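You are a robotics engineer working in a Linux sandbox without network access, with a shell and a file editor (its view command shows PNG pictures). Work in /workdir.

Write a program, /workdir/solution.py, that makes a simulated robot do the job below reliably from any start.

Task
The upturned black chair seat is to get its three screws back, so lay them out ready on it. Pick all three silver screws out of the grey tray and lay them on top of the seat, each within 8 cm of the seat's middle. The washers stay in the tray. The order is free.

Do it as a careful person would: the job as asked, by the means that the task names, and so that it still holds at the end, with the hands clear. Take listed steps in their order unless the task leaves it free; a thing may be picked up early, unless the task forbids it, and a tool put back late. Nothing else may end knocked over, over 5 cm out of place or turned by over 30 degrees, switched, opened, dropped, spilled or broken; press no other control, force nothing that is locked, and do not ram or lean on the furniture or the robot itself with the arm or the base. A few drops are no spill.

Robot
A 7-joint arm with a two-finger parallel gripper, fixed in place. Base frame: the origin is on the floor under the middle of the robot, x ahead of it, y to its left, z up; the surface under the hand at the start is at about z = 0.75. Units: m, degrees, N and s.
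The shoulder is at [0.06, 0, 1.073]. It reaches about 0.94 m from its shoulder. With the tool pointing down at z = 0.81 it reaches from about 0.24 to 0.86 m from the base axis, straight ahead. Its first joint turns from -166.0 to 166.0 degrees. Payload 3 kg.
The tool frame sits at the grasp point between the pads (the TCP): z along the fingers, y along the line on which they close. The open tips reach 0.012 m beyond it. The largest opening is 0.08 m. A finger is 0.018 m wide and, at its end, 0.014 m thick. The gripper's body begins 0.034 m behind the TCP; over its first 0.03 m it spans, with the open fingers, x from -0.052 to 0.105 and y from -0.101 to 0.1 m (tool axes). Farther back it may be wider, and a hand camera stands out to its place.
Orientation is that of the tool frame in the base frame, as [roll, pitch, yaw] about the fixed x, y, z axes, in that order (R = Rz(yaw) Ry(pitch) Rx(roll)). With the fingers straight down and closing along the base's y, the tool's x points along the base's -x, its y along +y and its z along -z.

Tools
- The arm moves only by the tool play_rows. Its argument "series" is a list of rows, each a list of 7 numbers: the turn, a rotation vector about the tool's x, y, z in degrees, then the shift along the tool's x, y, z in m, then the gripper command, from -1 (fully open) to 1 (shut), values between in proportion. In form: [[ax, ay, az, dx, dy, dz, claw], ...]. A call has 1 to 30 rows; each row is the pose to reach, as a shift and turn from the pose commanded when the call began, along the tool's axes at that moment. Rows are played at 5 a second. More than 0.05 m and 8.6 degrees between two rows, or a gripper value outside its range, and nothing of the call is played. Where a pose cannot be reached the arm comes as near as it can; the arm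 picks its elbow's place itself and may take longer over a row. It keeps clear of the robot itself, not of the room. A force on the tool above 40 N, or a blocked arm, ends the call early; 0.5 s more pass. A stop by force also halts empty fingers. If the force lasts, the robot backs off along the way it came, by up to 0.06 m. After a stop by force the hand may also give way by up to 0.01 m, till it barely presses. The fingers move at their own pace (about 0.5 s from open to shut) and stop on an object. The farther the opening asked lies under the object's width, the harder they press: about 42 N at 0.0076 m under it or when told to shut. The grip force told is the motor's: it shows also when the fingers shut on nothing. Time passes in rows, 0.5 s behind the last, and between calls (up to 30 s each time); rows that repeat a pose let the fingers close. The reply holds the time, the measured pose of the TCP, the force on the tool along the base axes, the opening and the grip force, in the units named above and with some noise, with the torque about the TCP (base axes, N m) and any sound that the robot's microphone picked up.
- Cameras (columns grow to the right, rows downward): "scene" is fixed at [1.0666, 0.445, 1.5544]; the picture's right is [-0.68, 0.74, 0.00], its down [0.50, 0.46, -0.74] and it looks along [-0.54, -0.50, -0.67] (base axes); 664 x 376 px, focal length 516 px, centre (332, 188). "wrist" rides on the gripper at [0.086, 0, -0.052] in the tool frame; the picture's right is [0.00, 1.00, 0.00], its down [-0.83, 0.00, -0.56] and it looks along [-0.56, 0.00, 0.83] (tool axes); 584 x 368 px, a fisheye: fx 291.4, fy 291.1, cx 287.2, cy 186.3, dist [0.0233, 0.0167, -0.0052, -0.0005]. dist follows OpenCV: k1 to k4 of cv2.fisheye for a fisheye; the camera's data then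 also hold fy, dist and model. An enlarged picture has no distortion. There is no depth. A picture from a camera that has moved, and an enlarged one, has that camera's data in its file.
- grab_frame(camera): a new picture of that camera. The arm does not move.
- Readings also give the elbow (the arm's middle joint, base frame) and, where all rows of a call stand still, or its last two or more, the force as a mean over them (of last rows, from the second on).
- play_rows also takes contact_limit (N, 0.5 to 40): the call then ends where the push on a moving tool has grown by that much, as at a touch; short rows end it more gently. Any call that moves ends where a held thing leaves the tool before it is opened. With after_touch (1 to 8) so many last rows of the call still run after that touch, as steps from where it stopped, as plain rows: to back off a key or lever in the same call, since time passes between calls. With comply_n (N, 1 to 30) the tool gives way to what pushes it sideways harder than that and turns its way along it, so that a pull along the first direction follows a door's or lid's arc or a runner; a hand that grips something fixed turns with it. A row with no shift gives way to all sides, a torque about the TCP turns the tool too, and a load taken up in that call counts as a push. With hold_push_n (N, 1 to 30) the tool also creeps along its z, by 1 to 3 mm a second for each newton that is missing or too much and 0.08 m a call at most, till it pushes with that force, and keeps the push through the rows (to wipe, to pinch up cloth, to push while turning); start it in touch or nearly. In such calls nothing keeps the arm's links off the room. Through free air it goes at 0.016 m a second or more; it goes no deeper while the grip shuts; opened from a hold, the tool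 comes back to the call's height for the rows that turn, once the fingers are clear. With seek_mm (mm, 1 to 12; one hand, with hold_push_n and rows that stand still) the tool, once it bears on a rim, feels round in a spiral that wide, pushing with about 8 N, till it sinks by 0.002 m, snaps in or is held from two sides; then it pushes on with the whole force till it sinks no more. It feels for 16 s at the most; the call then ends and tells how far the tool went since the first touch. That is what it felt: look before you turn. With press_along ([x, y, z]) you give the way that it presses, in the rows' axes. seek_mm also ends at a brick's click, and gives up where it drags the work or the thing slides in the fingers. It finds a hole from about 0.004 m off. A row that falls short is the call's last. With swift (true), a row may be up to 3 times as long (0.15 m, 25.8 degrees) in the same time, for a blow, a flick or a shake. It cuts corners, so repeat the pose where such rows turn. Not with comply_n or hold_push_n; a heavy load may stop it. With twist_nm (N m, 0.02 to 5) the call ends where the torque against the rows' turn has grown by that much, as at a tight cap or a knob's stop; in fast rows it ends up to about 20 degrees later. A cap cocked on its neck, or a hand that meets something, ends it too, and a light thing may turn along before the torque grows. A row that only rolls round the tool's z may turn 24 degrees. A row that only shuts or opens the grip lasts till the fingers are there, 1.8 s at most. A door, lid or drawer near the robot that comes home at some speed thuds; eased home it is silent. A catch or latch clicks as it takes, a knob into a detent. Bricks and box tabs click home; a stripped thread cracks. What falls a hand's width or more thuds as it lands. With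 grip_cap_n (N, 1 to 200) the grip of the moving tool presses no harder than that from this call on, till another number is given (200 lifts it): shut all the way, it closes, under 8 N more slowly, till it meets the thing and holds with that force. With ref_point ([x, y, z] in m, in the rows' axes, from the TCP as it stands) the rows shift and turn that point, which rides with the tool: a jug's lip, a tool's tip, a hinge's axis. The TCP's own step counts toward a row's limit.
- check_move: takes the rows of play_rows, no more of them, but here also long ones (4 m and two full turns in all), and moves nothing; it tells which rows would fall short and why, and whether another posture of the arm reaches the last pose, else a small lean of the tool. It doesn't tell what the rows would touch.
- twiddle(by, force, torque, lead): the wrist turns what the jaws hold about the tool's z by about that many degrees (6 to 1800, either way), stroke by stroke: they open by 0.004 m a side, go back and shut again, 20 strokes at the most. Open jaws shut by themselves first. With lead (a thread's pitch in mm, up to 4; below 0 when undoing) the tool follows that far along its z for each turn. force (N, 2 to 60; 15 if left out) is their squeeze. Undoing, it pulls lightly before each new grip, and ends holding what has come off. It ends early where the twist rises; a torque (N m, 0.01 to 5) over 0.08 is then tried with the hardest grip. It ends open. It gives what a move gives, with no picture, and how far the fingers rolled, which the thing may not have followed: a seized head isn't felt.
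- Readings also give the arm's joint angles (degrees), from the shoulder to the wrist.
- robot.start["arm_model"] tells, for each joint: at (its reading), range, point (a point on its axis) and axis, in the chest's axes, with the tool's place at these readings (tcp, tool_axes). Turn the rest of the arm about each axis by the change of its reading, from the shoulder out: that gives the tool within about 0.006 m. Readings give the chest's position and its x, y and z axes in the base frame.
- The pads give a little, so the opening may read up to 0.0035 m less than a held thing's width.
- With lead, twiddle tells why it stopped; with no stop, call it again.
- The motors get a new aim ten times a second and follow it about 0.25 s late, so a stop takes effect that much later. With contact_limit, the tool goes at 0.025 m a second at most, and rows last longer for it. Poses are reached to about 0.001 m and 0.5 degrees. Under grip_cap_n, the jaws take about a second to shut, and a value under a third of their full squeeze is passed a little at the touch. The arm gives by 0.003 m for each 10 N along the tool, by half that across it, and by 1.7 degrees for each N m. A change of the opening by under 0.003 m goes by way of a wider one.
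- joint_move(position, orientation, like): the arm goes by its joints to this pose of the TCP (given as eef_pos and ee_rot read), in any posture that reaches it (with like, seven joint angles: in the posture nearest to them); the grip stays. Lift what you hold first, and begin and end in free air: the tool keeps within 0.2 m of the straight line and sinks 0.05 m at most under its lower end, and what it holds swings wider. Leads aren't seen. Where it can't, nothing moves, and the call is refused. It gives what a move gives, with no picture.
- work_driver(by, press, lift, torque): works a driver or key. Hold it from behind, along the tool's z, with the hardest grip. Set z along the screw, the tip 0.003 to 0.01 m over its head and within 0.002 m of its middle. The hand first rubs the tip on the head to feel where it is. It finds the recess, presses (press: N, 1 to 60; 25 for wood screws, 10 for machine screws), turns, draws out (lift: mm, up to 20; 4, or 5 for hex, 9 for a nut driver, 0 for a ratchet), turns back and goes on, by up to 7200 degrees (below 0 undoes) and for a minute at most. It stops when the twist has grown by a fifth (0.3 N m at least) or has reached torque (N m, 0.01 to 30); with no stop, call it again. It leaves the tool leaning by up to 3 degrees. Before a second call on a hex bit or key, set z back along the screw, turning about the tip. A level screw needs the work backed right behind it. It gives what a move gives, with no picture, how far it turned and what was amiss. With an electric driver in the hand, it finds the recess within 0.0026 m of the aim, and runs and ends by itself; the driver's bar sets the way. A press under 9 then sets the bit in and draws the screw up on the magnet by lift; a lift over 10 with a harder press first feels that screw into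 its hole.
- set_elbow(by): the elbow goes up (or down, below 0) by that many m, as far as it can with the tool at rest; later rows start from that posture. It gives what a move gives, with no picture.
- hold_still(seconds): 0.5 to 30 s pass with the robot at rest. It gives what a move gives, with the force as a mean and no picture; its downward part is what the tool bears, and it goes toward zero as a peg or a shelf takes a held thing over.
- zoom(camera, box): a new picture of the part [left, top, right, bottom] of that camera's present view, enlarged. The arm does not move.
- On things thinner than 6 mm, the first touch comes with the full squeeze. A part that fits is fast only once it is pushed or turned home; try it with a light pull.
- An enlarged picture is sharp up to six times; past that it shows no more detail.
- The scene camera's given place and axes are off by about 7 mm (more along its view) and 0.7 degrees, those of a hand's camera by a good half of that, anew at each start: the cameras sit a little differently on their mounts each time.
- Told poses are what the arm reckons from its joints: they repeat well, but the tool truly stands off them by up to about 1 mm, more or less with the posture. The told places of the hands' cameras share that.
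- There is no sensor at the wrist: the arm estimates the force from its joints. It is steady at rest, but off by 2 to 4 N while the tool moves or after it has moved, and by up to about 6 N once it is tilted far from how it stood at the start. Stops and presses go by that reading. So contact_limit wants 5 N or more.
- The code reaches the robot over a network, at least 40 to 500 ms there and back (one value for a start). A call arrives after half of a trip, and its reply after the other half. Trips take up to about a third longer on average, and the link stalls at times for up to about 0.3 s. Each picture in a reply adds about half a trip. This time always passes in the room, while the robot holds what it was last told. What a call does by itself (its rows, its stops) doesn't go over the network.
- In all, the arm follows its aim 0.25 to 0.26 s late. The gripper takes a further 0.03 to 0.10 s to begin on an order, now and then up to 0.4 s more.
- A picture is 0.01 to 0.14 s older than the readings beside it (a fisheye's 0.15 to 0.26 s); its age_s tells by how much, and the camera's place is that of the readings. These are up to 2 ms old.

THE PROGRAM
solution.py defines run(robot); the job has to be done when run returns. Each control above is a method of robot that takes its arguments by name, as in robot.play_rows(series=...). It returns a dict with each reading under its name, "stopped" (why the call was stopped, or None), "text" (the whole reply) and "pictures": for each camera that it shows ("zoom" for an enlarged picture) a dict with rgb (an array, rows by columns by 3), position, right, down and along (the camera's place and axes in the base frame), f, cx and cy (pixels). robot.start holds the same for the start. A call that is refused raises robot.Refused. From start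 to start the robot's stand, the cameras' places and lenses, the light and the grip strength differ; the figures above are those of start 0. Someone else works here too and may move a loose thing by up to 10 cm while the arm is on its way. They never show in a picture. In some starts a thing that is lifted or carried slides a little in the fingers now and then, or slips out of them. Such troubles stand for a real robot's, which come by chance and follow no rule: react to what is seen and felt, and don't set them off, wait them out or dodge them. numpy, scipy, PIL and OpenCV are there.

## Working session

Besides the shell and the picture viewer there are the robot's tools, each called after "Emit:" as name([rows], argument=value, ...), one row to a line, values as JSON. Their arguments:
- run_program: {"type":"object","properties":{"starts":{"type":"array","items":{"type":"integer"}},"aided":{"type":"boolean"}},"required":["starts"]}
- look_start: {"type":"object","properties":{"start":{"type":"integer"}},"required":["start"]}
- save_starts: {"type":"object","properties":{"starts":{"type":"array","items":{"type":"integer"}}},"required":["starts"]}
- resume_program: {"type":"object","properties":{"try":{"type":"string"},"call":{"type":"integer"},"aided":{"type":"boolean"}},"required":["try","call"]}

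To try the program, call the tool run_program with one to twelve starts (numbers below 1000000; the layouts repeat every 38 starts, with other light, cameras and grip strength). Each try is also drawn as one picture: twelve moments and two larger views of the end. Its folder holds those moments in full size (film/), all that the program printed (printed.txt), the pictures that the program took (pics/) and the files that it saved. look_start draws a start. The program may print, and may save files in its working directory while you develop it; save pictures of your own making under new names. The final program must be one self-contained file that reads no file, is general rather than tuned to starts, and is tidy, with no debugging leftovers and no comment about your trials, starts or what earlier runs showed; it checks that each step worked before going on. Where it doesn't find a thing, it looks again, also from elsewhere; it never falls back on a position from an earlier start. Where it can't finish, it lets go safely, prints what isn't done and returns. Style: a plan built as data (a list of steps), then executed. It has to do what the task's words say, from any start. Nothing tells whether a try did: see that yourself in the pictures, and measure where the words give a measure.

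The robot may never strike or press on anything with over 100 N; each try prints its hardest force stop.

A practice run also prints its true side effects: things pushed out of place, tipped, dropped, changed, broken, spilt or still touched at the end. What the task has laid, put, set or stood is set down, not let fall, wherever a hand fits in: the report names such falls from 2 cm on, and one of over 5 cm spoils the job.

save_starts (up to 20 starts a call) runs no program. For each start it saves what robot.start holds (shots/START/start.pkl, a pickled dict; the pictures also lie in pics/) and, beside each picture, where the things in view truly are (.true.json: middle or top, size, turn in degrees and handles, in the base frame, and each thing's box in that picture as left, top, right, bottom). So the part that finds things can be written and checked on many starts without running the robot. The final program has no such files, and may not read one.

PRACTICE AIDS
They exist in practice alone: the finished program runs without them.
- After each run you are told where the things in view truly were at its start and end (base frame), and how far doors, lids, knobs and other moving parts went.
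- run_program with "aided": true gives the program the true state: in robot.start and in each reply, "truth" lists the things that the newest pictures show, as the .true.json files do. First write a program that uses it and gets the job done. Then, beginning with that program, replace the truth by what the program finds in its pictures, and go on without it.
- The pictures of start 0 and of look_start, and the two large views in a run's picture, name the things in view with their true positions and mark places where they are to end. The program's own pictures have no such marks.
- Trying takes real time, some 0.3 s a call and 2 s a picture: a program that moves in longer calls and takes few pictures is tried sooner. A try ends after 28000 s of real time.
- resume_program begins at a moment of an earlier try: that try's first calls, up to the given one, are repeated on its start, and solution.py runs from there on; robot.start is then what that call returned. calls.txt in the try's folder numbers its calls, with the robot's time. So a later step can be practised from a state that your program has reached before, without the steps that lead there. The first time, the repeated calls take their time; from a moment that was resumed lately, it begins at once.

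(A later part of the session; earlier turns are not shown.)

```bash
cd /workdir && cat src/a_head.py src/b_vision.py
```

```text
"""Take the three screws out of the tray and lay them on the middle of the chair seat.

Things are found by matching their outlines to the edges in top-down views made
from the camera pictures. The job is a list of steps; each step checks its own
result, and after a setback the list is built anew from what is still to do.
"""
from collections import deque, namedtuple
from contextlib import suppress
from dataclasses import dataclass, replace
from functools import partial
from itertools import combinations, product

import cv2
import numpy as np
from scipy import ndimage, optimize
from scipy.spatial.transform import Rotation

# The things (m). Outlines are given about each thing's own middle.
TABLE_Z = 0.75
SEAT_Z = TABLE_Z + 0.08
SEAT_OUTLINE = np.array([
    (-0.235, 0.12), (-0.225, 0.175), (-0.195, 0.215), (-0.15, 0.232), (0.0, 0.225),
    (0.19, 0.2), (0.23, 0.18), (0.248, 0.14), (0.247, 0.0), (0.226, -0.16),
    (0.208, -0.207), (0.165, -0.227), (0.0, -0.234), (-0.17, -0.23), (-0.22, -0.205),
    (-0.24, -0.16), (-0.248, -0.02)])
SEAT_TAPES = np.array([(-0.187, 0.182), (-0.064, 0.181), (0.061, 0.174),
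                       (-0.205, -0.194), (-0.077, -0.199), (0.045, -0.199)])
TAPE_RADIUS = 0.012
SEAT_BULGE = ((TABLE_Z + 0.017, TABLE_Z + 0.04), (-0.004, 0.012))
TRAY_FLOOR_Z = TABLE_Z + 0.012
TRAY_RIM_Z = TABLE_Z + 0.04
TRAY_RIM = np.array([0.088, 0.061])
TRAY_MOUTH = np.array([0.071, 0.044])
TRAY_FLOOR = np.array([0.067, 0.04])
SCREW_COUNT = 3
SCREW_LENGTH = 0.026
HEAD_RADIUS = 0.0055
SHANK_RADIUS = 0.003
TIP_TO_HEAD = 0.023
SHANK_PROFILE = ((0.0, 0.0027), (0.0216, 0.0027))
HEAD_PROFILE = ((0.0216, 0.0047), (0.0225, 0.0055), (0.0234, 0.0053), (0.0248, 0.0042), (0.0257, 0.0025))
WASHER_RADII = (0.009, 0.0032)
WASHER_HEIGHT = 0.0016

# The hand (m), in the tool frame.
FULL_OPENING = 0.08
TIP_REACH = 0.012
FINGER_HALF_WIDTH = 0.009
FINGER_THICKNESS = 0.014
BODY_HALF_WIDTH = 0.101
BODY_PROFILE = ((-0.052, -0.1), (-0.052, -0.07), (-0.052, -0.043), (-0.033, -0.034), (0.0, -0.034),
                (0.033, -0.034), (0.055, -0.043), (0.08, -0.043), (0.105, -0.043), (0.105, -0.07))

# How the job is done.
GRIP_FORCE = 20.0
TOUCH_FORCE = 6.0
TRAVEL_Z = SEAT_Z + 0.06
CARRY_Z = SEAT_Z + 0.045
OVERVIEW_Z = TABLE_Z + 0.4
LOOK_TURNS = (0, 40, -35, 75)
LOOK_HALF_WIDTH = 0.09
FARTHEST_LOOK = 0.84
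RUN_IN = 0.035
RELEASE_GAP = 0.004
LAY_LEAN = 20.0
SLOTS = ((-0.006, -0.04), (-0.006, -0.004), (-0.006, 0.032))
SPOT_HALF_SIZE = np.array([0.036, 0.03])
SPOT_RADIUS = 0.05
GOAL_RADIUS = 0.058
MOST_SETBACKS = 14

# Patches of table that the wrist camera is checked on (mm).
PATCH_HALF = 15
PATCH_REACH = 30

# The least outline fits and picture contrasts that count as a find.
SEAT_FIT = 0.33
TRAY_FIT = 0.5
WASHER_FIT = 0.65
SCREW_FIT = {"standing": 0.55, "lying": 0.38}
CROSS_CONTRAST = 0.06
SHANK_BRIGHTNESS = 0.2
SHANK_WARMTH = 0.018
THREAD_CONTRAST = 0.004


class Setback(Exception):
    """A step did not have its result."""


class OutOfReach(Setback):
    """The arm cannot take the pose."""


class Slipped(Setback):
    """The screw has left the fingers."""


# ---------------------------------------------------------------- geometry

def at_height(points, z):
    """The same places on the floor plan, at height z."""
    flat = np.asarray(points, float)[..., :2]
    return np.concatenate([flat, np.full(flat.shape[:-1] + (1,), z)], axis=-1)


def plan_distance(a, b):
    return np.linalg.norm(np.asarray(a)[..., :2] - np.asarray(b)[..., :2], axis=-1)


def turned(points, yaw):
    c, s = np.cos(np.radians(yaw)), np.sin(np.radians(yaw))
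    return np.asarray(points) @ np.array([[c, s], [-s, c]])


def rectangle(half):
    return half * np.array([(1, 1), (-1, 1), (-1, -1), (1, -1)])


def circle(radius, count=24):
    angles = np.linspace(0, 2 * np.pi, count, endpoint=False)
    return radius * np.c_[np.cos(angles), np.sin(angles)]


def hull(points):
    order = cv2.convexHull(np.float32(1000 * points), returnPoints=False)
    return points[order.ravel()]


def outside_by(polygon, points):
    """How far the points lie outside a convex polygon; below zero inside."""
    sides = np.roll(polygon, -1, axis=0) - polygon
    normals = np.c_[sides[:, 1], -sides[:, 0]] / np.linalg.norm(sides, axis=1)[:, None]
    normals *= np.sign(normals[0] @ (polygon[0] - polygon.mean(axis=0)))
    return (np.asarray(points)[..., :2] @ normals.T - (normals * polygon).sum(axis=1)).max(axis=-1)


def edge_samples(polygon, spacing):
    """Evenly spaced points round a polygon, and the doubled angle of the normal at each."""
    corners = np.append(polygon @ [1, 1j], polygon[0] @ [1, 1j])
    sides = np.diff(corners)
    run = np.r_[0, np.cumsum(abs(sides))]
    marks = np.arange(spacing / 2, run[-1], spacing)
    side = np.searchsorted(run, marks) - 1
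    way = sides[side] / abs(sides[side])
    points = corners[side] + way * (marks - run[side])
    return np.c_[points.real, points.imag], -way ** 2


@dataclass(frozen=True)
class Place:
    """Where a thing is on the floor plan, and how well its outline matched there."""
    xy: np.ndarray
    yaw: float = 0.0
    score: float = 0.0

    def put(self, outline):
        return self.xy + turned(outline, self.yaw)

    def own(self, points):
        """Points in the thing's own axes."""
        return turned(points - self.xy, -self.yaw)


def if_it_fits(place, least):
    return place if place.score >= least else None


@dataclass(frozen=True)
class Screw:
    """A screw whose head is at xy: "standing" on its tip, or "lying" and pointing along yaw."""
    xy: np.ndarray
    yaw: float
    posture: str
    ground: float
    score: float = 0.0

    @property
    def lying(self):
        return self.posture == "lying"

    @property
    def head(self):
        return at_height(self.xy, self.ground + (HEAD_RADIUS if self.lying else TIP_TO_HEAD))

    @property
    def axis(self):
        """The way from the head to the tip."""
        dip = (HEAD_RADIUS - SHANK_RADIUS) / TIP_TO_HEAD if self.lying else 1.0
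        return at_height(turned([np.sqrt(1 - dip ** 2), 0], self.yaw), -dip)

    @property
    def tip(self):
        return self.head + TIP_TO_HEAD * self.axis

    @property
    def middle(self):
        return self.tip - SCREW_LENGTH / 2 * self.axis

    @property
    def spine(self):
        return np.linspace(self.head, self.tip, 7)

    def surface(self, profile):
        """Rings of points on the shank or the head."""
        axis = self.axis
        across = at_height(turned([0, 1], self.yaw), 0)
        ring = circle(1.0) @ np.array([across, np.cross(axis, across)])
        return np.vstack([self.tip - along * axis + radius * ring for along, radius in profile])


# ---------------------------------------------------------------- pictures

@dataclass(frozen=True)
class View:
    """A picture with its camera: the rows of axes are right, down and along."""
    rgb: np.ndarray
    position: np.ndarray
    axes: np.ndarray
    focal: np.ndarray
    centre: np.ndarray
    fisheye: object

    @classmethod
    def of(cls, picture):
        return cls(np.asarray(picture["rgb"], np.uint8), np.array(picture["position"], float),
                   np.array([picture["right"], picture["down"], picture["along"]], float),
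                   np.array([picture["f"], picture.get("fy", picture["f"])]),
                   np.array([picture["cx"], picture["cy"]]),
                   picture["dist"] if picture.get("model") == "fisheye" else None)

    def remounted(self, error):
        """The view with the camera shifted and turned along its own axes."""
        return replace(self, position=self.position + error[:3] @ self.axes,
                       axes=Rotation.from_rotvec(error[3:]).as_matrix() @ self.axes)

    def pixels(self, points):
        local = (points - self.position) @ self.axes.T
        flat = local[..., :2] / np.maximum(local[..., 2:], 1e-3)
        if self.fisheye is not None:
            radius = np.maximum(np.linalg.norm(flat, axis=-1, keepdims=True), 1e-9)
            angle = np.arctan(radius)
            flat = flat / radius * angle * np.polyval([*self.fisheye[::-1], 1], angle ** 2)
        return self.centre + self.focal * flat

    def colours(self, points):
        """The colours at rows of points."""
        pixels = np.float32(self.pixels(points) - 0.5)
        return np.sqrt(cv2.remap(self.rgb, pixels, None, cv2.INTER_LINEAR) / 255 + 1e-4)

    def cast(self, points, z):
        """Where the lines of sight through the points meet the level z."""
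        rays = points - self.position
        return self.position[:2] + rays[..., :2] * (z - self.position[2]) / rays[..., 2:]


class TopView:
    """A square of the level z as seen in a view, with the direction of its edges."""

    def __init__(self, view, centre, z, half, step, blur=1.0):
        self.view, self.z, self.step = view, z, step
        self.origin = np.asarray(centre)[:2] - half
        ticks = np.arange(round(2 * half / step) + 1) * step
        self.grid = self.origin + np.stack(np.meshgrid(ticks, ticks), axis=-1)
        pixels = np.float32(view.pixels(at_height(self.grid, z)) - 0.5)
        self.seen = ((pixels > 0) & (pixels < np.array(view.rgb.shape[1::-1]) - 1)).all(axis=-1)
        light = np.sqrt(np.float32(view.rgb) / 255)
        shrink = view.focal[0] * step / np.linalg.norm(at_height(centre, z) - view.position)
        if shrink > 1:
            light = cv2.GaussianBlur(light, (0, 0), shrink / 2)
        self.image = cv2.remap(light, pixels, None, cv2.INTER_LINEAR, borderMode=cv2.BORDER_REPLICATE)
        self.edges = self._edges(blur)

    def _edges(self, blur):
        """Per pixel, the doubled angle of the gradient; its size nears 1 on a clear edge."""
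        smooth = cv2.GaussianBlur(self.image, (0, 0), blur)
        slope = cv2.Sobel(smooth, -1, 1, 0) + 1j * cv2.Sobel(smooth, -1, 0, 1)
        energy = (abs(slope) ** 2).sum(axis=-1)
        grain = np.median(energy[self.seen]) if self.seen.any() else 0.0
        return self.seen * (slope ** 2).sum(axis=-1) / (energy + 4 * grain + 1e-4)

    def read(self, values, points):
        return ndimage.map_coordinates(values, ((points - self.origin) / self.step).T[::-1], order=1)

    def fit(self, points, normals):
        """How well an outline agrees with the edges, from -1 to 1."""
        return float((self.read(self.edges, points) * normals.conj()).real.mean())

    def fit_everywhere(self, offsets, normals):
        """The same for the outline put about each pixel in turn."""
        cells = np.rint(offsets / self.step).astype(int)
        reach = abs(cells).max()
        kernel = np.zeros((2 * reach + 1,) * 2, complex)
        np.add.at(kernel, (cells[:, 1] + reach, cells[:, 0] + reach), normals / len(normals))
        return sum(cv2.filter2D(np.float32(part(self.edges)), -1, np.float32(part(kernel)),
                                borderType=cv2.BORDER_CONSTANT) for part in (np.real, np.imag))

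    def peaks(self, scores, least, apart, most):
        """Row and column of the best local maxima."""
        summit = scores == ndimage.maximum_filter(scores, round(2 * apart / self.step) + 1)
        cells = np.argwhere(summit & (scores > least))
        return sorted(map(tuple, cells), key=lambda cell: -scores[cell])[:most]


def polish(fit, guess, steps):
    """Climb from guess (a Place or a Screw) to the xy and yaw that fit best."""
    def moved(change):
        return replace(guess, xy=guess.xy + change[:2] * steps[0], yaw=guess.yaw + change[2] * steps[1])

    best = optimize.minimize(
        lambda change: -fit(moved(change)), np.zeros(3), method="Nelder-Mead",
        options={"initial_simplex": np.vstack([np.zeros(3), np.eye(3)]),
                 "xatol": 0.15, "fatol": 0.005, "maxfev": 60})
    return replace(moved(best.x), score=-best.fun)


def join(samples):
    return tuple(np.concatenate(part) for part in zip(*samples))


def locate(top, parts, yaws):
    """The best place for a thing whose parts, of equal weight, are (level polygons, height)."""
    def outline(place):
        samples = [join(edge_samples(top.view.cast(at_height(place.put(polygon), z), top.z), top.step)
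                        for polygon in polygons) for polygons, z in parts]
        share = np.mean([len(points) for points, _ in samples])
        return join((points, normals * share / len(points)) for points, normals in samples)

    centre = top.grid.mean(axis=(0, 1))
    best = Place(centre, score=-1.0)
    for yaw in yaws:
        points, normals = outline(Place(centre, yaw))
        scores = top.fit_everywhere(points - centre, normals)
        cell = np.unravel_index(scores.argmax(), scores.shape)
        if scores[cell] > best.score:
            best = Place(top.grid[cell], yaw, scores[cell])
    return polish(lambda place: top.fit(*outline(place)), best, (top.step, 1.5))


def find_seat(view, near, within):
    top = TopView(view, near, SEAT_Z, within + 0.3, 0.005, blur=1.2)
    tapes = [tape + circle(TAPE_RADIUS) for tape in SEAT_TAPES]
    return locate(top, [([SEAT_OUTLINE], SEAT_Z), (tapes, SEAT_Z)], range(-180, 180, 3))


def find_tray(view, near, within, step):
    top = TopView(view, near, TRAY_RIM_Z, within + 0.1, step)
    parts = [([rectangle(TRAY_RIM)], TRAY_RIM_Z), ([rectangle(TRAY_MOUTH)], TRAY_RIM_Z - 0.004)]
    return locate(top, parts, range(-90, 90, 3))


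def screw_outline(top, screw):
    """The free edges of the shank and of the head as they show in a top view."""
    shank, head = (hull(top.view.cast(screw.surface(profile), top.z))
                   for profile in (SHANK_PROFILE, HEAD_PROFILE))
    parts = []
    for own, other in ((shank, head), (head, shank)):
        points, normals = edge_samples(own, 0.0007)
        free = outside_by(other, points) > 0.0004
        parts.append((points[free], normals[free]))
    return parts


def screw_fit(top, screw):
    """Head and shank both have to fit, unless the head hides the shank."""
    shank, head = screw_outline(top, screw)
    fits = [top.fit(*part) for part in (shank, head) if len(part[0]) > 12]
    return (min(fits) + top.fit(*join([shank, head]))) / 2


def screw_guesses(top, like, on_ground):
    """Rough places of screws in the posture of like."""
    yaws = range(0, 360, 10) if like.lying else [0]
    maps = []
    for yaw in yaws:
        shank, head = screw_outline(top, replace(like, yaw=yaw))
        scores = [top.fit_everywhere(points - like.xy, normals)
                  for points, normals in ([head, shank] if like.lying else [head])]
        maps.append(np.min(scores, axis=0))
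    best, scores = np.argmax(maps, axis=0), np.max(maps, axis=0) * on_ground(top.grid)
    return [replace(like, xy=top.grid[cell], yaw=yaws[best[cell]])
            for cell in top.peaks(scores, 0.25, 0.004, 14)]


def shows_recess(view, screw):
    """Whether the top of the head has a cross in it, which a washer or a hole has not."""
    rings = np.array([circle(radius, 32) for radius in (0.0018, 0.0024, 0.003)])
    shades = view.colours(at_height(screw.xy + rings, screw.ground + SCREW_LENGTH - 0.0005)).mean(axis=(0, 2))
    return abs(np.fft.rfft(shades)[4]) / shades.sum() > CROSS_CONTRAST


def shows_shank(view, screw):
    """Whether the shank is brighter than both its sides or, on light ground, warmer and threaded."""
    across = np.cross(screw.axis, screw.middle - view.position)
    across /= np.linalg.norm(across)
    line = screw.tip - np.linspace(0.003, 0.018, 60)[:, None] * screw.axis
    shank, *sides = (view.colours(line + (aside + np.linspace(-0.001, 0.001, 5))[:, None, None] * across).mean(axis=0)
                     for aside in (0, -0.0048, 0.0048))
    steps = np.median(shank, axis=0) - np.median(sides, axis=1)
    shades = shank.mean(axis=1)
    ripple = np.median(abs(shades - ndimage.gaussian_filter1d(shades, 3, mode="nearest")))
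    return (steps.mean(axis=1).min() > SHANK_BRIGHTNESS
            or ((steps[:, 1] - steps[:, 2]).min() > SHANK_WARMTH and ripple > THREAD_CONTRAST))


def fitted(top, screw):
    return polish(partial(screw_fit, top), screw, (0.0006, 4.0))


def same_picture_part(view, a, b):
    spines = [view.cast(screw.spine, a.ground) for screw in (a, b)]
    close = plan_distance(spines[0][:, None], spines[1]) < 0.005
    return max(close.any(axis=0).mean(), close.any(axis=1).mean()) > 0.5


def find_screws(view, centre, half, levels):
    """The screws in a square about centre, on any of the levels, standing or lying."""
    square = centre + np.array(list(product(np.linspace(-half, half, 19), repeat=2)))
    matches = []
    for (ground, on_ground), (posture, least) in product(levels, SCREW_FIT.items()):
        if not on_ground(square).any():
            continue
        like = Screw(centre, 0.0, posture, ground)
        top = TopView(view, centre, like.head[2], half, 0.0005, blur=1.3)
        is_screw = shows_shank if like.lying else shows_recess
        tried = [fitted(top, guess) for guess in screw_guesses(top, like, on_ground)]
        matches += [fitted(top, screw) for screw in tried if screw.score > least and is_screw(view, screw)]
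    screws = []
    for match in sorted(matches, key=lambda screw: -screw.score):
        if not any(same_picture_part(view, screw, match) for screw in screws):
            screws.append(match)
    return screws


def still_there(view, screw):
    again = fitted(TopView(view, screw.xy, screw.head[2], 0.04, 0.0005, blur=1.3), screw)
    return again.score > min(SCREW_FIT.values()) and plan_distance(again.middle, screw.middle) < 0.003


def find_washers(view, tray):
    top = TopView(view, tray.xy, TRAY_FLOOR_Z + WASHER_HEIGHT, 0.09, 0.0005)
    scores = top.fit_everywhere(*join(edge_samples(circle(radius, 48), 0.0007) for radius in WASHER_RADII))
    scores *= outside_by(tray.put(rectangle(TRAY_FLOOR)), top.grid) < 0
    return [Place(top.grid[cell], score=scores[cell]) for cell in top.peaks(scores, WASHER_FIT, 0.008, 8)]


def resting_levels(view, tray, seat):
    """Each level that a screw can rest on, with a test of where the view shows it."""
    def off(polygon, z, points, ground):
        return outside_by(polygon, view.cast(at_height(points, ground + 0.005), max(z, ground + 0.005)))

    cushion, rim, floor, mouth = seat.put(hull(SEAT_OUTLINE)), *(
        tray.put(rectangle(half)) for half in (TRAY_RIM, TRAY_FLOOR, TRAY_MOUTH))
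    return [
        (SEAT_Z, lambda points: outside_by(cushion, points) < 0),
        (TRAY_FLOOR_Z, lambda points: outside_by(floor, points) < 0),
        (TRAY_RIM_Z - 0.002, lambda points: (outside_by(rim, points) < 0) & (outside_by(mouth, points) > 0)),
        (TABLE_Z, lambda points: (off(cushion, SEAT_Z, points, TABLE_Z) > 0) & (outside_by(cushion, points) > -0.02)
         & (off(rim, TRAY_RIM_Z, points, TABLE_Z) > 0) & (outside_by(rim, points) > -0.005))]
```

```bash
cd /workdir && cat src/c_arm.py
```

```text
# ---------------------------------------------------------------- arm and cameras

class Pose(namedtuple("Pose", "position yaw pitch")):
    """Fingers down. At yaw 0 the camera is on the robot's side; pitch lifts that side."""

    @property
    def axes(self):
        return Rotation.from_euler("ZY", [self.yaw, 180 + self.pitch], degrees=True).as_matrix()

    def at(self, z):
        return self._replace(position=at_height(self.position, z))

    def raised(self, by):
        return self.at(self.position[2] + by)

    def drawn_back(self, by):
        return self._replace(position=self.position - by * self.axes[:, 2])


class Arm:
    def __init__(self, robot):
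        self.robot = robot
        self.opening = FULL_OPENING
        self.holding = False
        self.pose = Pose(None, 0.0, 0.0)
        self._note(robot.start)

    def _note(self, reply):
        self.width = reply["width"]
        self.axes = Rotation.from_euler("xyz", reply["ee_rot"], degrees=True).as_matrix()
        yaw = np.degrees(np.arctan2(-self.axes[0, 1], self.axes[1, 1]))
        yaw += 360 * round((self.pose.yaw - yaw) / 360)
        self.pose = Pose(np.array(reply["eef_pos"]), yaw, np.degrees(np.arcsin(self.axes[2, 0])))

    def _row(self, pose):
        turn = Rotation.from_matrix(self.axes.T @ pose.axes).as_rotvec(degrees=True)
        shift = self.axes.T @ (pose.position - self.pose.position)
        return [float(value) for value in (*turn, *shift, 1 - 2 * self.opening / FULL_OPENING)]

    def _between(self, waypoints, stride):
        poses = []
        for a, b in zip([self.pose, *waypoints], waypoints):
            turn = np.hypot(b.yaw - a.yaw, b.pitch - a.pitch)
            count = int(max(np.linalg.norm(b.position - a.position) / stride, turn / 7.5)) + 1
            poses += [Pose(*(p + (q - p) * (i + 1) / count for p, q in zip(a, b))) for i in range(count)]
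        return poses

    def follow(self, waypoints, stride=0.035, rest=1, **limits):
        """Go straight from pose to pose. Tells whether something stopped the arm."""
        poses = self._between(waypoints, stride) + [waypoints[-1]] * rest
        for first in range(0, len(poses), 20):
            part = poses[first:first + 20]
            reply = self.robot.play_rows(series=[self._row(pose) for pose in part], **limits)
            self.pose = part[len(part) // 2]
            self._note(reply)
            if self.holding and self.width < SHANK_RADIUS:
                self.holding = False
                raise Slipped("the screw slipped out of the fingers")
            if reply["stopped"]:
                return True
        return False

    def move(self, *waypoints, stride=0.035):
        """A move through free air that has to arrive."""
        goal = waypoints[-1]
        for _ in range(2):
            if self.follow(waypoints, stride):
                if self.holding:
                    self.follow([self.pose], rest=3)
                raise Setback("the arm was stopped on its way")
            if np.linalg.norm(self.pose.position - goal.position) < 0.004:
                return
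            waypoints = [goal]
        raise Setback("the arm fell short of its goal")

    @property
    def clear_z(self):
        return CARRY_Z if self.holding else TRAVEL_Z

    def rise(self):
        if self.pose.position[2] < self.clear_z - 0.004:
            self.move(self.pose.at(self.clear_z), stride=0.012)

    def travel(self, goal):
        """Up, across and down, clear of the seat and the tray."""
        self.rise()
        self.move(goal.at(max(goal.position[2], self.clear_z)), goal)

    def travel_open(self, goal):
        """The fingers open wide once they are clear, which takes them out of the picture."""
        self.rise()
        self.opening = FULL_OPENING
        self.travel(goal)

    def feel_down(self, way, expected_z):
        """Sink slowly along the way, to its end or to a touch; one above expected_z has to be felt twice."""
        for _ in range(2):
            rest = [pose for pose in way[:-1] if pose.position[2] < self.pose.position[2]] + way[-1:]
            touched = self.follow(rest, stride=0.003, contact_limit=TOUCH_FORCE)
            if not touched or self.pose.position[2] < expected_z:
                break
        return touched

    def set_opening(self, opening):
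        self.holding, self.opening = False, opening
        self.follow([self.pose], rest=2)

    def shut(self):
        self.opening = 0.0
        self.follow([self.pose], rest=5, grip_cap_n=GRIP_FORCE)

    def reaches(self, *poses):
        steps = self._between(poses, stride=0.3)
        steps = steps[::-1][::len(steps) // 25 + 1][::-1]
        return "fall short" not in self.robot.check_move(series=[self._row(pose) for pose in steps])["text"]


class Eyes:
    """The two cameras, with corrections for how they sit on their mounts."""

    def __init__(self, robot):
        self.robot = robot
        self.wrist_shift = np.zeros(3)
        self.wrist_error = np.zeros(6)
        self.scene_shift = np.zeros(3)

    def scene(self):
        view = View.of(self.robot.grab_frame(camera="scene")["pictures"]["scene"])
        return replace(view, position=view.position + self.scene_shift)

    def wrist(self):
        return self.corrected(View.of(self.robot.grab_frame(camera="wrist")["pictures"]["wrist"]))

    def wrist_enlarged(self, share, top):
        """A square from the middle columns; its size and top edge are shares of the height."""
        rows, columns = np.shape(self.robot.start["pictures"]["wrist"]["rgb"])[:2]
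        box = [(columns - share * rows) / 2, top * rows, (columns + share * rows) / 2, (top + share) * rows]
        reply = self.robot.zoom(camera="wrist", box=[round(edge) for edge in box])
        return self.corrected(View.of(reply["pictures"]["zoom"]))

    def corrected(self, view):
        return replace(view, position=view.position + self.wrist_shift).remounted(self.wrist_error)

    def calibrate(self, shots, centre):
        """Fit the wrist camera's corrections to shots of the table: (view, TCP, tool axes)."""
        links = np.vstack([np.c_[axes, -np.eye(3)] for _, _, axes in shots])
        levers = np.concatenate([view.position - tcp for view, tcp, _ in shots])
        shift = np.linalg.lstsq(links, levers, rcond=None)[0][3:] * [1, 1, 0]
        views = [replace(view, position=view.position + shift) for view, _, _ in shots]
        matches = table_matches(views, centre)

        def misfits(error):
            fixed = [view.remounted(error) for view in views]
            gaps = [np.subtract(*(fixed[i].cast(fixed[i].position + rays @ fixed[i].axes, TABLE_Z)
                                  for i, rays in pair)).ravel() for pair in matches]
            return np.r_[np.concatenate(gaps) / 0.0003, error[:3] / 0.005, error[3:] / 0.007]

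        error = np.zeros(6)
        for tolerance in (16, 4, 1):
            error = optimize.least_squares(misfits, error, loss="cauchy", f_scale=tolerance, x_scale=0.003).x
        if (abs(misfits(error)) < 2).sum() < 120 or abs(error).max() > 0.04:
            raise Setback("the wrist camera's pictures of the table do not agree")
        self.wrist_shift, self.wrist_error = shift, error


def table_grain(top):
    """The fine pattern in a top view, at even contrast."""
    grey = top.image.mean(axis=-1)
    fine = cv2.GaussianBlur(grey, (0, 0), 1.2) - cv2.GaussianBlur(grey, (0, 0), 6)
    return fine / np.sqrt(cv2.GaussianBlur(fine ** 2, (0, 0), 4) + 1e-6)


def patch_shift(first, second, cell):
    """The shift (columns, rows) from a patch of one pattern to its sharp match in another, or None."""
    patch, area = (pattern[tuple(slice(at - half, at + half + 1) for at in cell)]
                   for pattern, half in ((first, PATCH_HALF), (second, PATCH_HALF + PATCH_REACH)))
    scores = cv2.matchTemplate(area, patch, cv2.TM_CCOEFF_NORMED)
    corner = np.unravel_index(scores[3:-3, 3:-3].argmax(), scores[3:-3, 3:-3].shape)
    summit = scores[tuple(slice(at, at + 7) for at in corner)]
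    foot = max(summit[::6].max(), summit[:, ::6].max())
    if summit[3, 3] < max(0.5, foot + 0.12):
        return None
    return (np.add(corner, ndimage.center_of_mass(np.maximum(summit - foot, 0))) - PATCH_REACH)[::-1]


def table_matches(views, centre):
    """For each pair of views, the lines of sight (camera axes) to patches of table that both show."""
    tops = [TopView(view, centre, TABLE_Z, 0.22, 0.001) for view in views]
    grains = [table_grain(top) for top in tops]
    margin = PATCH_HALF + PATCH_REACH
    matches = []
    for i, j in combinations(range(len(views)), 2):
        shared = ndimage.minimum_filter(tops[i].seen & tops[j].seen, 2 * PATCH_HALF + 1)
        cells = product(range(margin, len(shared) - margin, PATCH_HALF), repeat=2)
        shifts = {cell: patch_shift(grains[i], grains[j], cell) for cell in cells if shared[cell]}
        ends = np.reshape([tops[i].grid[cell] + np.outer([0, tops[i].step], shift)
                           for cell, shift in shifts.items() if shift is not None], (-1, 2, 2))
        matches.append([(k, (at_height(ends[:, side], TABLE_Z) - views[k].position) @ views[k].axes.T)
                        for side, k in enumerate((i, j))])
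    return matches


# ---------------------------------------------------------------- grasps

class Grasp(namedtuple("Grasp", "pose opening screw end_to_end cost")):
    @property
    def entry(self):
        """From here the fingers go in along their own line."""
        return self.pose.drawn_back(RUN_IN)

    @property
    def hover(self):
        return self.entry.at(max(self.entry.position[2] + 0.01, SEAT_Z + 0.015))

    def in_hand(self, point):
        return (point - self.pose.position) @ self.pose.axes

    def is_like(self, other):
        return (plan_distance(self.pose.position, other.pose.position) < 0.006
                and abs((self.pose.yaw - other.pose.yaw + 90) % 180 - 90) < 20)


def bearing(point):
    return np.degrees(np.arctan2(point[1], point[0]))


def hand_points(grasp):
    """Points of the fingers, with the gap between them, and of the hand's body: at the grasp and its entry."""
    span = grasp.opening / 2 + FINGER_THICKNESS
    across = (-FINGER_HALF_WIDTH, 0, FINGER_HALF_WIDTH)
    fingers = [*product(across, np.linspace(-span, span, 13), (TIP_REACH, -0.005)),
               *product(across, (-span - 0.012, span + 0.012), (-0.02,))]
    body = [(x, y, z) for x, z in BODY_PROFILE for y in np.linspace(-BODY_HALF_WIDTH, BODY_HALF_WIDTH, 9)]
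    axes = grasp.pose.axes
    return [grasp.pose.position + np.vstack([part, np.subtract(part, [0, 0, RUN_IN])]) @ axes.T
            for part in (fingers, body)]


def room_from_screws(points, screws):
    room = np.inf
    for screw in screws:
        spine = screw.spine
        radii = np.r_[HEAD_RADIUS, [SHANK_RADIUS] * (len(spine) - 1)]
        aside = plan_distance(points[:, None], spine) - radii
        room = min(room, np.maximum(aside, points[:, 2:] - spine[:, 2] - radii).min())
    return room


def room_from_furniture(points, ground, tray, seat):
    """The least gap between the points and what rises above the ground."""
    walls = np.maximum(outside_by(tray.put(rectangle(TRAY_RIM)), points),
                       -outside_by(tray.put(rectangle(TRAY_FLOOR)), points))
    cushion = outside_by(seat.put(hull(SEAT_OUTLINE)), points) - np.interp(points[:, 2], *SEAT_BULGE)
    return min((np.maximum(aside, points[:, 2] - top).min()
                for aside, top in ((walls, TRAY_RIM_Z), (cushion, SEAT_Z)) if top > ground), default=np.inf)


def grasp_choices(screw):
    """Ways to take the screw, each with a cost for how far it is from the plain way."""
    ahead = bearing(screw.xy)
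    tip_gap = 0.0007 + WASHER_HEIGHT * (screw.ground == TRAY_FLOOR_Z)
    for twist, pitch in product(range(0, 360, 10), (0, -15, -28, 20, 35)):
        yaw = (screw.yaw * screw.lying + twist - ahead + 90) % 360 + ahead - 90
        if yaw > ahead + 195:
            continue
        askew = abs((twist + 90) % 180 - 90) * screw.lying
        end_to_end = askew > 45
        if end_to_end:
            point, size, askew = screw.middle, SCREW_LENGTH, 135 - askew
        else:
            point, size = screw.head, 2 * HEAD_RADIUS + askew * 0.0001
        axes = Pose(None, yaw, pitch).axes
        for spare, along in product((0.013, 0.007), (0, -0.0025, 0.0025, -0.005, 0.005)):
            inside, depth = along, 0.002
            if screw.lying:
                lowest = FINGER_HALF_WIDTH * abs(axes[2, 0]) - TIP_REACH * axes[2, 2]
                inside -= 0.00012 * pitch
                depth = (point[2] - screw.ground - lowest - tip_gap - inside * axes[2, 0]) / axes[2, 2]
            if depth > TIP_REACH - 0.001 or abs(inside) > FINGER_HALF_WIDTH - 0.002:
                continue
            cost = (askew / 10 + abs(pitch) / 6 + abs(along) * 500 + (0.013 - spare) * 200
                    + max(depth - 0.008, 0) * 800 + abs(yaw - ahead / 2) / 90)
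            yield Grasp(Pose(point - axes @ [inside, 0, depth], yaw, pitch), size + spare, screw, end_to_end, cost)


def ranked_grasps(wanted, screws, washers, tray, seat, failed):
    """The grasps on any wanted screw that have room, best first."""
    ranked = []
    for screw in wanted:
        others = [other for other in screws if other is not screw]
        for grasp in grasp_choices(screw):
            fingers, body = hand_points(grasp)
            room = min(room_from_screws(fingers, others),
                       room_from_furniture(fingers, screw.ground, tray, seat),
                       room_from_furniture(body, 0.0, tray, seat), body[:, 2].min() - TABLE_Z)
            if room < 0.0005:
                continue
            low = fingers[fingers[:, 2] < TRAY_FLOOR_Z + 0.004]
            brushed = sum((plan_distance(low, washer.xy) < WASHER_RADII[0] + 0.001).any() for washer in washers)
            cost = (grasp.cost + 1200 * max(0.005 - room, 0) + 2 * brushed - 5 * screw.score
                    + 6 * sum(grasp.is_like(other) for other in failed))
            ranked.append(grasp._replace(cost=cost))
    return sorted(ranked, key=lambda grasp: grasp.cost)
```

```bash
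cd /workdir && cat src/d_job.py
```

```text
def free_spots(seat, screws):
    """Spots about the seat's middle, best first: clear of other screws and near one of the slots."""
    offsets = np.array([offset for offset in product(np.arange(-24, 25) * 0.002, repeat=2)
                        if np.hypot(*offset) < SPOT_RADIUS])
    cost = np.min([plan_distance(offsets, slot) + 0.003 * rank for rank, slot in enumerate(SLOTS)], axis=0)
    for screw in screws:
        apart = abs(seat.xy + offsets[:, None] - screw.spine[:, :2])
        cost += 20 * np.maximum((SPOT_HALF_SIZE - apart).min(axis=-1).max(axis=-1), 0)
    return seat.xy + offsets[np.argsort(cost)]


def tipping_poses(touch, lean, depth):
    """The hand's way as it lowers the head of a leaning screw round its tip, toward the robot."""
    head = touch.position + depth * touch.axes[:, 2]
    start = np.radians(lean)
    length = (head[2] - SEAT_Z - 0.001) / np.cos(start)
    lowest = TIP_REACH - depth + RELEASE_GAP - 0.001
    if length * np.cos(start) < lowest + 0.002:
        return []
    tip = head - length * np.array([-np.sin(start), 0, np.cos(start)])
    poses = []
    for share in np.linspace(0, 1, 9)[1:]:
        angle = start + share * (np.arccos(lowest / length) - start)
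        pose = Pose(tip + length * np.array([-np.sin(angle), 0, np.cos(angle)]), 0.0, touch.pitch * (1 - share))
        poses.append(pose.drawn_back(depth))
    return poses


# ---------------------------------------------------------------- the job

class Job:
    """What is known so far, and the steps. Each step raises Setback unless it had its result."""

    def __init__(self, robot):
        self.arm, self.eyes = Arm(robot), Eyes(robot)
        self.tray = self.seat = None
        self.calibrated = False
        self.setbacks = 0
        self.survey_bearings = deque([None, 0, 45, -30])
        self.washer_count = None
        self.laid = []          # where screws were set down, in the seat's own axes
        self.on_seat = []       # the screws last seen about the seat's middle
        self.leads = []         # places outside the tray where a screw was seen or lost
        self.lost_at = None
        self.doubted = []       # screws that the last look before a grip did not show
        self.failed = []        # grasps that were blocked or took no screw
        self.grasp = None

    # Looking

    def survey(self):
        """Rough places: from the scene camera, else from the wrist camera held high."""
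        middle = np.array([0.6, 0.0])
        for _ in range(len(self.survey_bearings)):
            way = self.survey_bearings[0]
            self.survey_bearings.rotate(-1)
            if way is not None:
                self.arm.travel_open(Pose(at_height(turned([0.45, 0], way), OVERVIEW_Z), way, 10))
            view = self.eyes.scene() if way is None else self.eyes.wrist()
            self.tray = self.tray or if_it_fits(find_tray(view, middle, 0.55, 0.003), TRAY_FIT)
            self.seat = self.seat or if_it_fits(find_seat(view, middle, 0.5), SEAT_FIT)
            if self.tray and self.seat:
                return
        raise Setback(f"the {'seat' if self.tray else 'tray'} is not to be seen")

    def calibrate(self):
        turn = LOOK_TURNS[self.setbacks % len(LOOK_TURNS)] / 2
        shots = []
        for yaw, pitch, ahead in ((-40, 0, 0.02), (50, 0, 0.02), (0, 25, 0.04)):
            self.arm.travel_open(Pose(at_height(self.tray.xy + [ahead, 0], SEAT_Z + 0.11), yaw + turn, pitch))
            shots.append((self.eyes.wrist(), self.arm.pose.position, self.arm.axes))
        self.eyes.calibrate(shots, self.tray.xy + [0.08, 0])
        self.calibrated = True

    def overview(self):
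        """Measure the seat and the tray from above, and set the scene camera by the seat."""
        between = (self.tray.xy + 2 * self.seat.xy) / 3
        way = bearing(between)
        for back in (0.17, 0.08):
            self.arm.travel_open(Pose(at_height(between - turned([back, 0], way), OVERVIEW_Z), way, 10))
            view = self.eyes.wrist()
            seat = if_it_fits(find_seat(view, self.seat.xy, 0.15), SEAT_FIT)
            if seat:
                break
        self.seat = seat
        if not seat:
            raise Setback("the seat is not where it was")
        self.tray = if_it_fits(find_tray(view, self.tray.xy, 0.15, 0.002), TRAY_FIT) or self.tray
        from_scene = if_it_fits(find_seat(self.eyes.scene(), seat.xy, 0.06), SEAT_FIT)
        if from_scene:
            self.eyes.scene_shift += at_height(seat.xy - from_scene.xy, 0)

    def _look_pose(self, point, attempt):
        """A pose in reach with the camera above the point, or None; each attempt turns the hand another way."""
        on_seat = outside_by(self.seat.put(hull(SEAT_OUTLINE)), point) < 0
        z = max(TRAVEL_Z, (SEAT_Z if on_seat else TRAY_FLOOR_Z) + 0.125)
        for yaw, (pitch, ahead) in product(np.roll(LOOK_TURNS, -attempt), ((20, 0.04), (0, 0.0), (0, -0.05))):
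            pose = Pose(at_height(point + turned([ahead, 0], yaw), z), yaw, pitch)
            if plan_distance(pose.position, [0, 0]) < FARTHEST_LOOK - 0.004 * pitch and self.arm.reaches(pose):
                return pose
        return None

    def _close_view(self, point, attempt):
        pose = self._look_pose(point, attempt)
        if pose is None:
            raise OutOfReach("the camera cannot get above the place")
        self.arm.travel_open(pose)
        return self.eyes.wrist_enlarged(0.8, 0)

    def _tray_view(self, attempt):
        for _ in range(2):
            view, expected = self._close_view(self.tray.xy, attempt), self.tray.xy
            self.tray = (if_it_fits(find_tray(view, expected, 0.02, 0.001), TRAY_FIT)
                         or if_it_fits(find_tray(self.eyes.wrist(), expected, 0.15, 0.002), TRAY_FIT))
            if not self.tray:
                raise Setback("the tray is not where it was")
            if plan_distance(self.tray.xy, expected) < 0.025:
                break
        return view

    def _screws_in(self, view, point):
        """All the screws about the point, and those of them that still have to be laid."""
        screws = find_screws(view, point, LOOK_HALF_WIDTH, resting_levels(view, self.tray, self.seat))
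        laid = self._laid_among(screws)
        loose = [screw for screw in screws if not any(screw is other for other in laid)]
        self.leads = [lead for lead in self.leads if plan_distance(lead, point) > 0.05]
        self.leads += [screw.xy for screw in loose if screw.ground != TRAY_FLOOR_Z]
        return screws, loose

    def _laid_among(self, screws):
        """The screws that lie where they were set down, near enough to the seat's middle."""
        free = [screw for screw in screws if screw.lying and screw.ground == SEAT_Z
                and plan_distance(screw.middle, self.seat.xy) < GOAL_RADIUS]
        laid = []
        for offset in self.laid:
            gaps = [plan_distance(screw.middle, self.seat.put(offset)) for screw in free]
            if gaps and min(gaps) < 0.018:
                laid.append(free.pop(np.argmin(gaps)))
        return laid

    def _search_points(self):
        """A grid along the way from the tray to the seat, nearest first to where a screw was lost."""
        run = self.seat.xy - self.tray.xy
        length = np.linalg.norm(run)
        grid = product(np.linspace(-0.1, length + 0.1, round(length / 0.11) + 3), (0, -0.12, 0.12))
        points = self.tray.xy + turned(list(grid), bearing(run))
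        start = self.tray.xy if self.lost_at is None else self.lost_at
        return sorted(points, key=lambda point: plan_distance(point, start))

    def _grasp_near(self, point):
        """Look at the point, or into the tray if the point is in it. Gives the best grasp in reach, or None."""
        washers = []
        if outside_by(self.tray.put(rectangle(TRAY_MOUTH)), point) < 0:
            view, point = self._tray_view(self.setbacks), self.tray.xy
            washers = find_washers(view, self.tray)
            self.washer_count = self.washer_count or len(washers)
        else:
            view = self._close_view(point, self.setbacks)
        screws, loose = self._screws_in(view, point)
        grasps = ranked_grasps(loose, screws, washers, self.tray, self.seat, self.failed)
        sample = grasps[:5] + grasps[5::len(grasps) // 25 + 1]
        return next((grasp for grasp in sample if self.arm.reaches(grasp.hover, grasp.entry, grasp.pose)), None)

    def find_screw(self):
        """Choose the next screw: where one was seen or lost, in the tray, or round about."""
        for point in [*self.leads, self.tray.xy, *self._search_points()]:
            with suppress(OutOfReach):
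                self.grasp = self._grasp_near(point)
                if self.grasp:
                    return
        raise Setback("no screw to be seen that the fingers can get at")

    # Picking

    def approach(self):
        """Hover over the screw and see that it is still there, unless two looks have agreed on it."""
        screw = self.grasp.screw
        self.arm.opening = self.grasp.opening
        self.arm.travel(self.grasp.hover)
        if any(plan_distance(screw.middle, other.middle) < 0.003 for other in self.doubted):
            return
        if not still_there(self.eyes.wrist_enlarged(0.5, 0.3), screw):
            self.doubted.append(screw)
            raise Setback("the screw is not where it was seen")

    def grip(self):
        arm, grasp = self.arm, self.grasp
        least_z = grasp.pose.position[2] + 0.002
        touched = arm.feel_down([grasp.entry, grasp.pose], least_z)
        if arm.pose.position[2] > least_z:
            self._abandon("the fingers met something on their way in")
        if touched:
            arm.move(arm.pose.raised(0.0007))
        arm.shut()
        widest = (SCREW_LENGTH if grasp.end_to_end else 2 * HEAD_RADIUS) + 0.004
        if not SHANK_RADIUS < arm.width < widest:
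            arm.set_opening(grasp.opening)
            self._abandon("the fingers did not close on one screw")
        arm.holding = True
        self.leads = [lead for lead in self.leads if plan_distance(lead, grasp.screw.xy) > 0.008]
        self.on_seat = [other for other in self.on_seat if plan_distance(other.xy, grasp.screw.xy) > 0.008]

    def _abandon(self, reason):
        self.failed.append(self.grasp)
        self.lift()
        raise Setback(reason)

    def lift(self):
        """Back out the way the fingers came in. The arm tells if the screw is lost on the way."""
        if self.arm.pose.position[2] < self.grasp.entry.position[2]:
            self.arm.move(self.grasp.entry.raised(0.002), stride=0.008)
        self.arm.rise()

    # Laying

    def _lands_at(self, pose):
        """Where the screw's middle comes to lie when the hand goes down from this pose."""
        screw = self.grasp.screw
        offset = pose.axes @ self.grasp.in_hand(screw.middle) if screw.lying else np.array([-0.006, 0, 0])
        return (pose.position + offset)[:2]

    def _laying_pose(self):
        """Over a free spot in reach. An upright screw leans, with its tip away from the robot."""
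        grasp = self.grasp
        pitch = 0.0 if grasp.screw.lying else np.clip(grasp.pose.pitch - LAY_LEAN, -LAY_LEAN, 0)
        centred = Pose(np.zeros(3), 90.0 if grasp.end_to_end else 0.0, pitch)
        spots = free_spots(self.seat, self.on_seat)
        while len(spots):
            pose = centred._replace(position=at_height(spots[0] - self._lands_at(centred), CARRY_Z))
            if self.arm.reaches(pose, pose.at(SEAT_Z + TIP_REACH)):
                return pose
            spots = spots[np.hypot(*spots.T) < np.hypot(*spots[0]) - 0.005]
        raise OutOfReach("the seat's middle is out of reach")

    def carry(self):
        """Bring the screw over the open table and the seat's near side; follow the seat if it has been moved."""
        if outside_by(self.seat.put(hull(SEAT_OUTLINE)), self.arm.pose.position) > 0:
            before_seat = self.seat.xy - turned([0.35, 0], bearing(self.seat.xy))
            self.arm.travel(Pose(at_height(before_seat, CARRY_Z), 0.0, 0.0))
        for _ in range(3):
            self.arm.travel(self._laying_pose())
            seen = if_it_fits(find_seat(self.eyes.scene(), self.seat.xy, 0.15), SEAT_FIT)
            if not seen or plan_distance(seen.xy, self.seat.xy) < 0.015:
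                return
            self.on_seat += [replace(screw, xy=seen.put(self.seat.own(screw.xy))) for screw in self.on_seat]
            self.seat = seen

    def lay(self):
        """Down to the touch; an upright screw is then tipped over its point before the fingers open."""
        arm, grasp = self.arm, self.grasp
        spot = self._lands_at(arm.pose)
        highest_z = SEAT_Z + SCREW_LENGTH + TIP_REACH
        if not arm.feel_down([arm.pose.at(SEAT_Z)], highest_z) or arm.pose.position[2] > highest_z:
            raise Setback("the seat was not felt at its height")
        arm.holding = False
        self.laid.append(self.seat.own(spot))
        tipping = [] if grasp.screw.lying else tipping_poses(
            arm.pose, grasp.pose.pitch - arm.pose.pitch, grasp.in_hand(grasp.screw.head)[2])
        arm.follow(tipping or [arm.pose.raised(0.0015)], contact_limit=2 * TOUCH_FORCE)
        arm.set_opening(arm.width + 0.009)
        arm.rise()

    def inspect(self):
        """See that every screw set down so far lies there, within reach of the seat's middle."""
        expected = len(self.laid)
        for attempt in range(3):
            view = self._close_view(self.seat.xy, attempt)
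            self.on_seat, loose = self._screws_in(view, self.seat.xy)
            laid = self._laid_among(self.on_seat)
            if len(laid) == expected or len(self.on_seat) >= expected:
                break
        self.laid = [self.seat.own(screw.middle[:2]) for screw in laid]
        if len(laid) < expected:
            self.lost_at = self.seat.xy
            raise Setback("a screw does not lie where it should")

    # Ending

    def check_washers(self):
        for attempt in range(3):
            if len(find_washers(self._tray_view(attempt), self.tray)) >= self.washer_count:
                return
        print("Not done: fewer washers are to be seen in the tray than at first.")

    def withdraw(self):
        self.arm.travel_open(self.arm.pose.at(max(self.arm.pose.position[2], SEAT_Z + 0.2)))

    def note(self, trouble):
        self.setbacks += 1
        if isinstance(trouble, Slipped):
            self.lost_at = self.arm.pose.position[:2]
            self.leads.insert(0, self.lost_at)

    def let_go(self):
        """Set down what is held, right below the hand, and draw back."""
        with suppress(Setback, self.arm.robot.Refused):
            if self.arm.holding:
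                self.arm.feel_down([self.arm.pose.at(TABLE_Z)], np.inf)
                self.arm.set_opening(self.grasp.opening)
        with suppress(Setback, self.arm.robot.Refused):
            self.withdraw()


Step = namedtuple("Step", "name action")

SURVEY = Step("find the tray and the seat", Job.survey)
CALIBRATE = Step("check the wrist camera", Job.calibrate)
OVERVIEW = Step("measure the seat and the tray", Job.overview)
PICK = [Step("find a screw", Job.find_screw),
        Step("approach the screw", Job.approach),
        Step("grip the screw", Job.grip),
        Step("lift the screw", Job.lift)]
PLACE = [Step("carry the screw to the seat", Job.carry),
         Step("lay the screw down", Job.lay)]
INSPECT = [OVERVIEW, Step("inspect the screws on the seat", Job.inspect)]
FINISH = [Step("check the washers", Job.check_washers), *INSPECT, Step("withdraw", Job.withdraw)]


def build_plan(job):
    """The steps that are still to do."""
    to_lay = SCREW_COUNT - len(job.laid)
    if job.arm.holding:
        plan, to_lay = PLACE + INSPECT, to_lay - 1
    else:
        plan = [SURVEY] * (not (job.tray and job.seat)) + [CALIBRATE] * (not job.calibrated) + [OVERVIEW]
    return plan + (PICK + PLACE + INSPECT) * to_lay + FINISH


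def run(robot):
    job = Job(robot)
    plan = build_plan(job)
    while plan:
        step = plan.pop(0)
        try:
            step.action(job)
        except (Setback, robot.Refused) as trouble:
            print(f"Setback in '{step.name}': {trouble}")
            job.note(trouble)
            if job.setbacks > MOST_SETBACKS:
                job.let_go()
                print(f"Not done: {len(job.laid)} of {SCREW_COUNT} screws are laid; gave up at '{step.name}'.")
                return
            plan = build_plan(job)
    print(f"Done: {len(job.laid)} screws lie on the seat,",
          ", ".join(f"{100 * np.hypot(*offset):.1f}" for offset in job.laid), "cm from its middle.")
```

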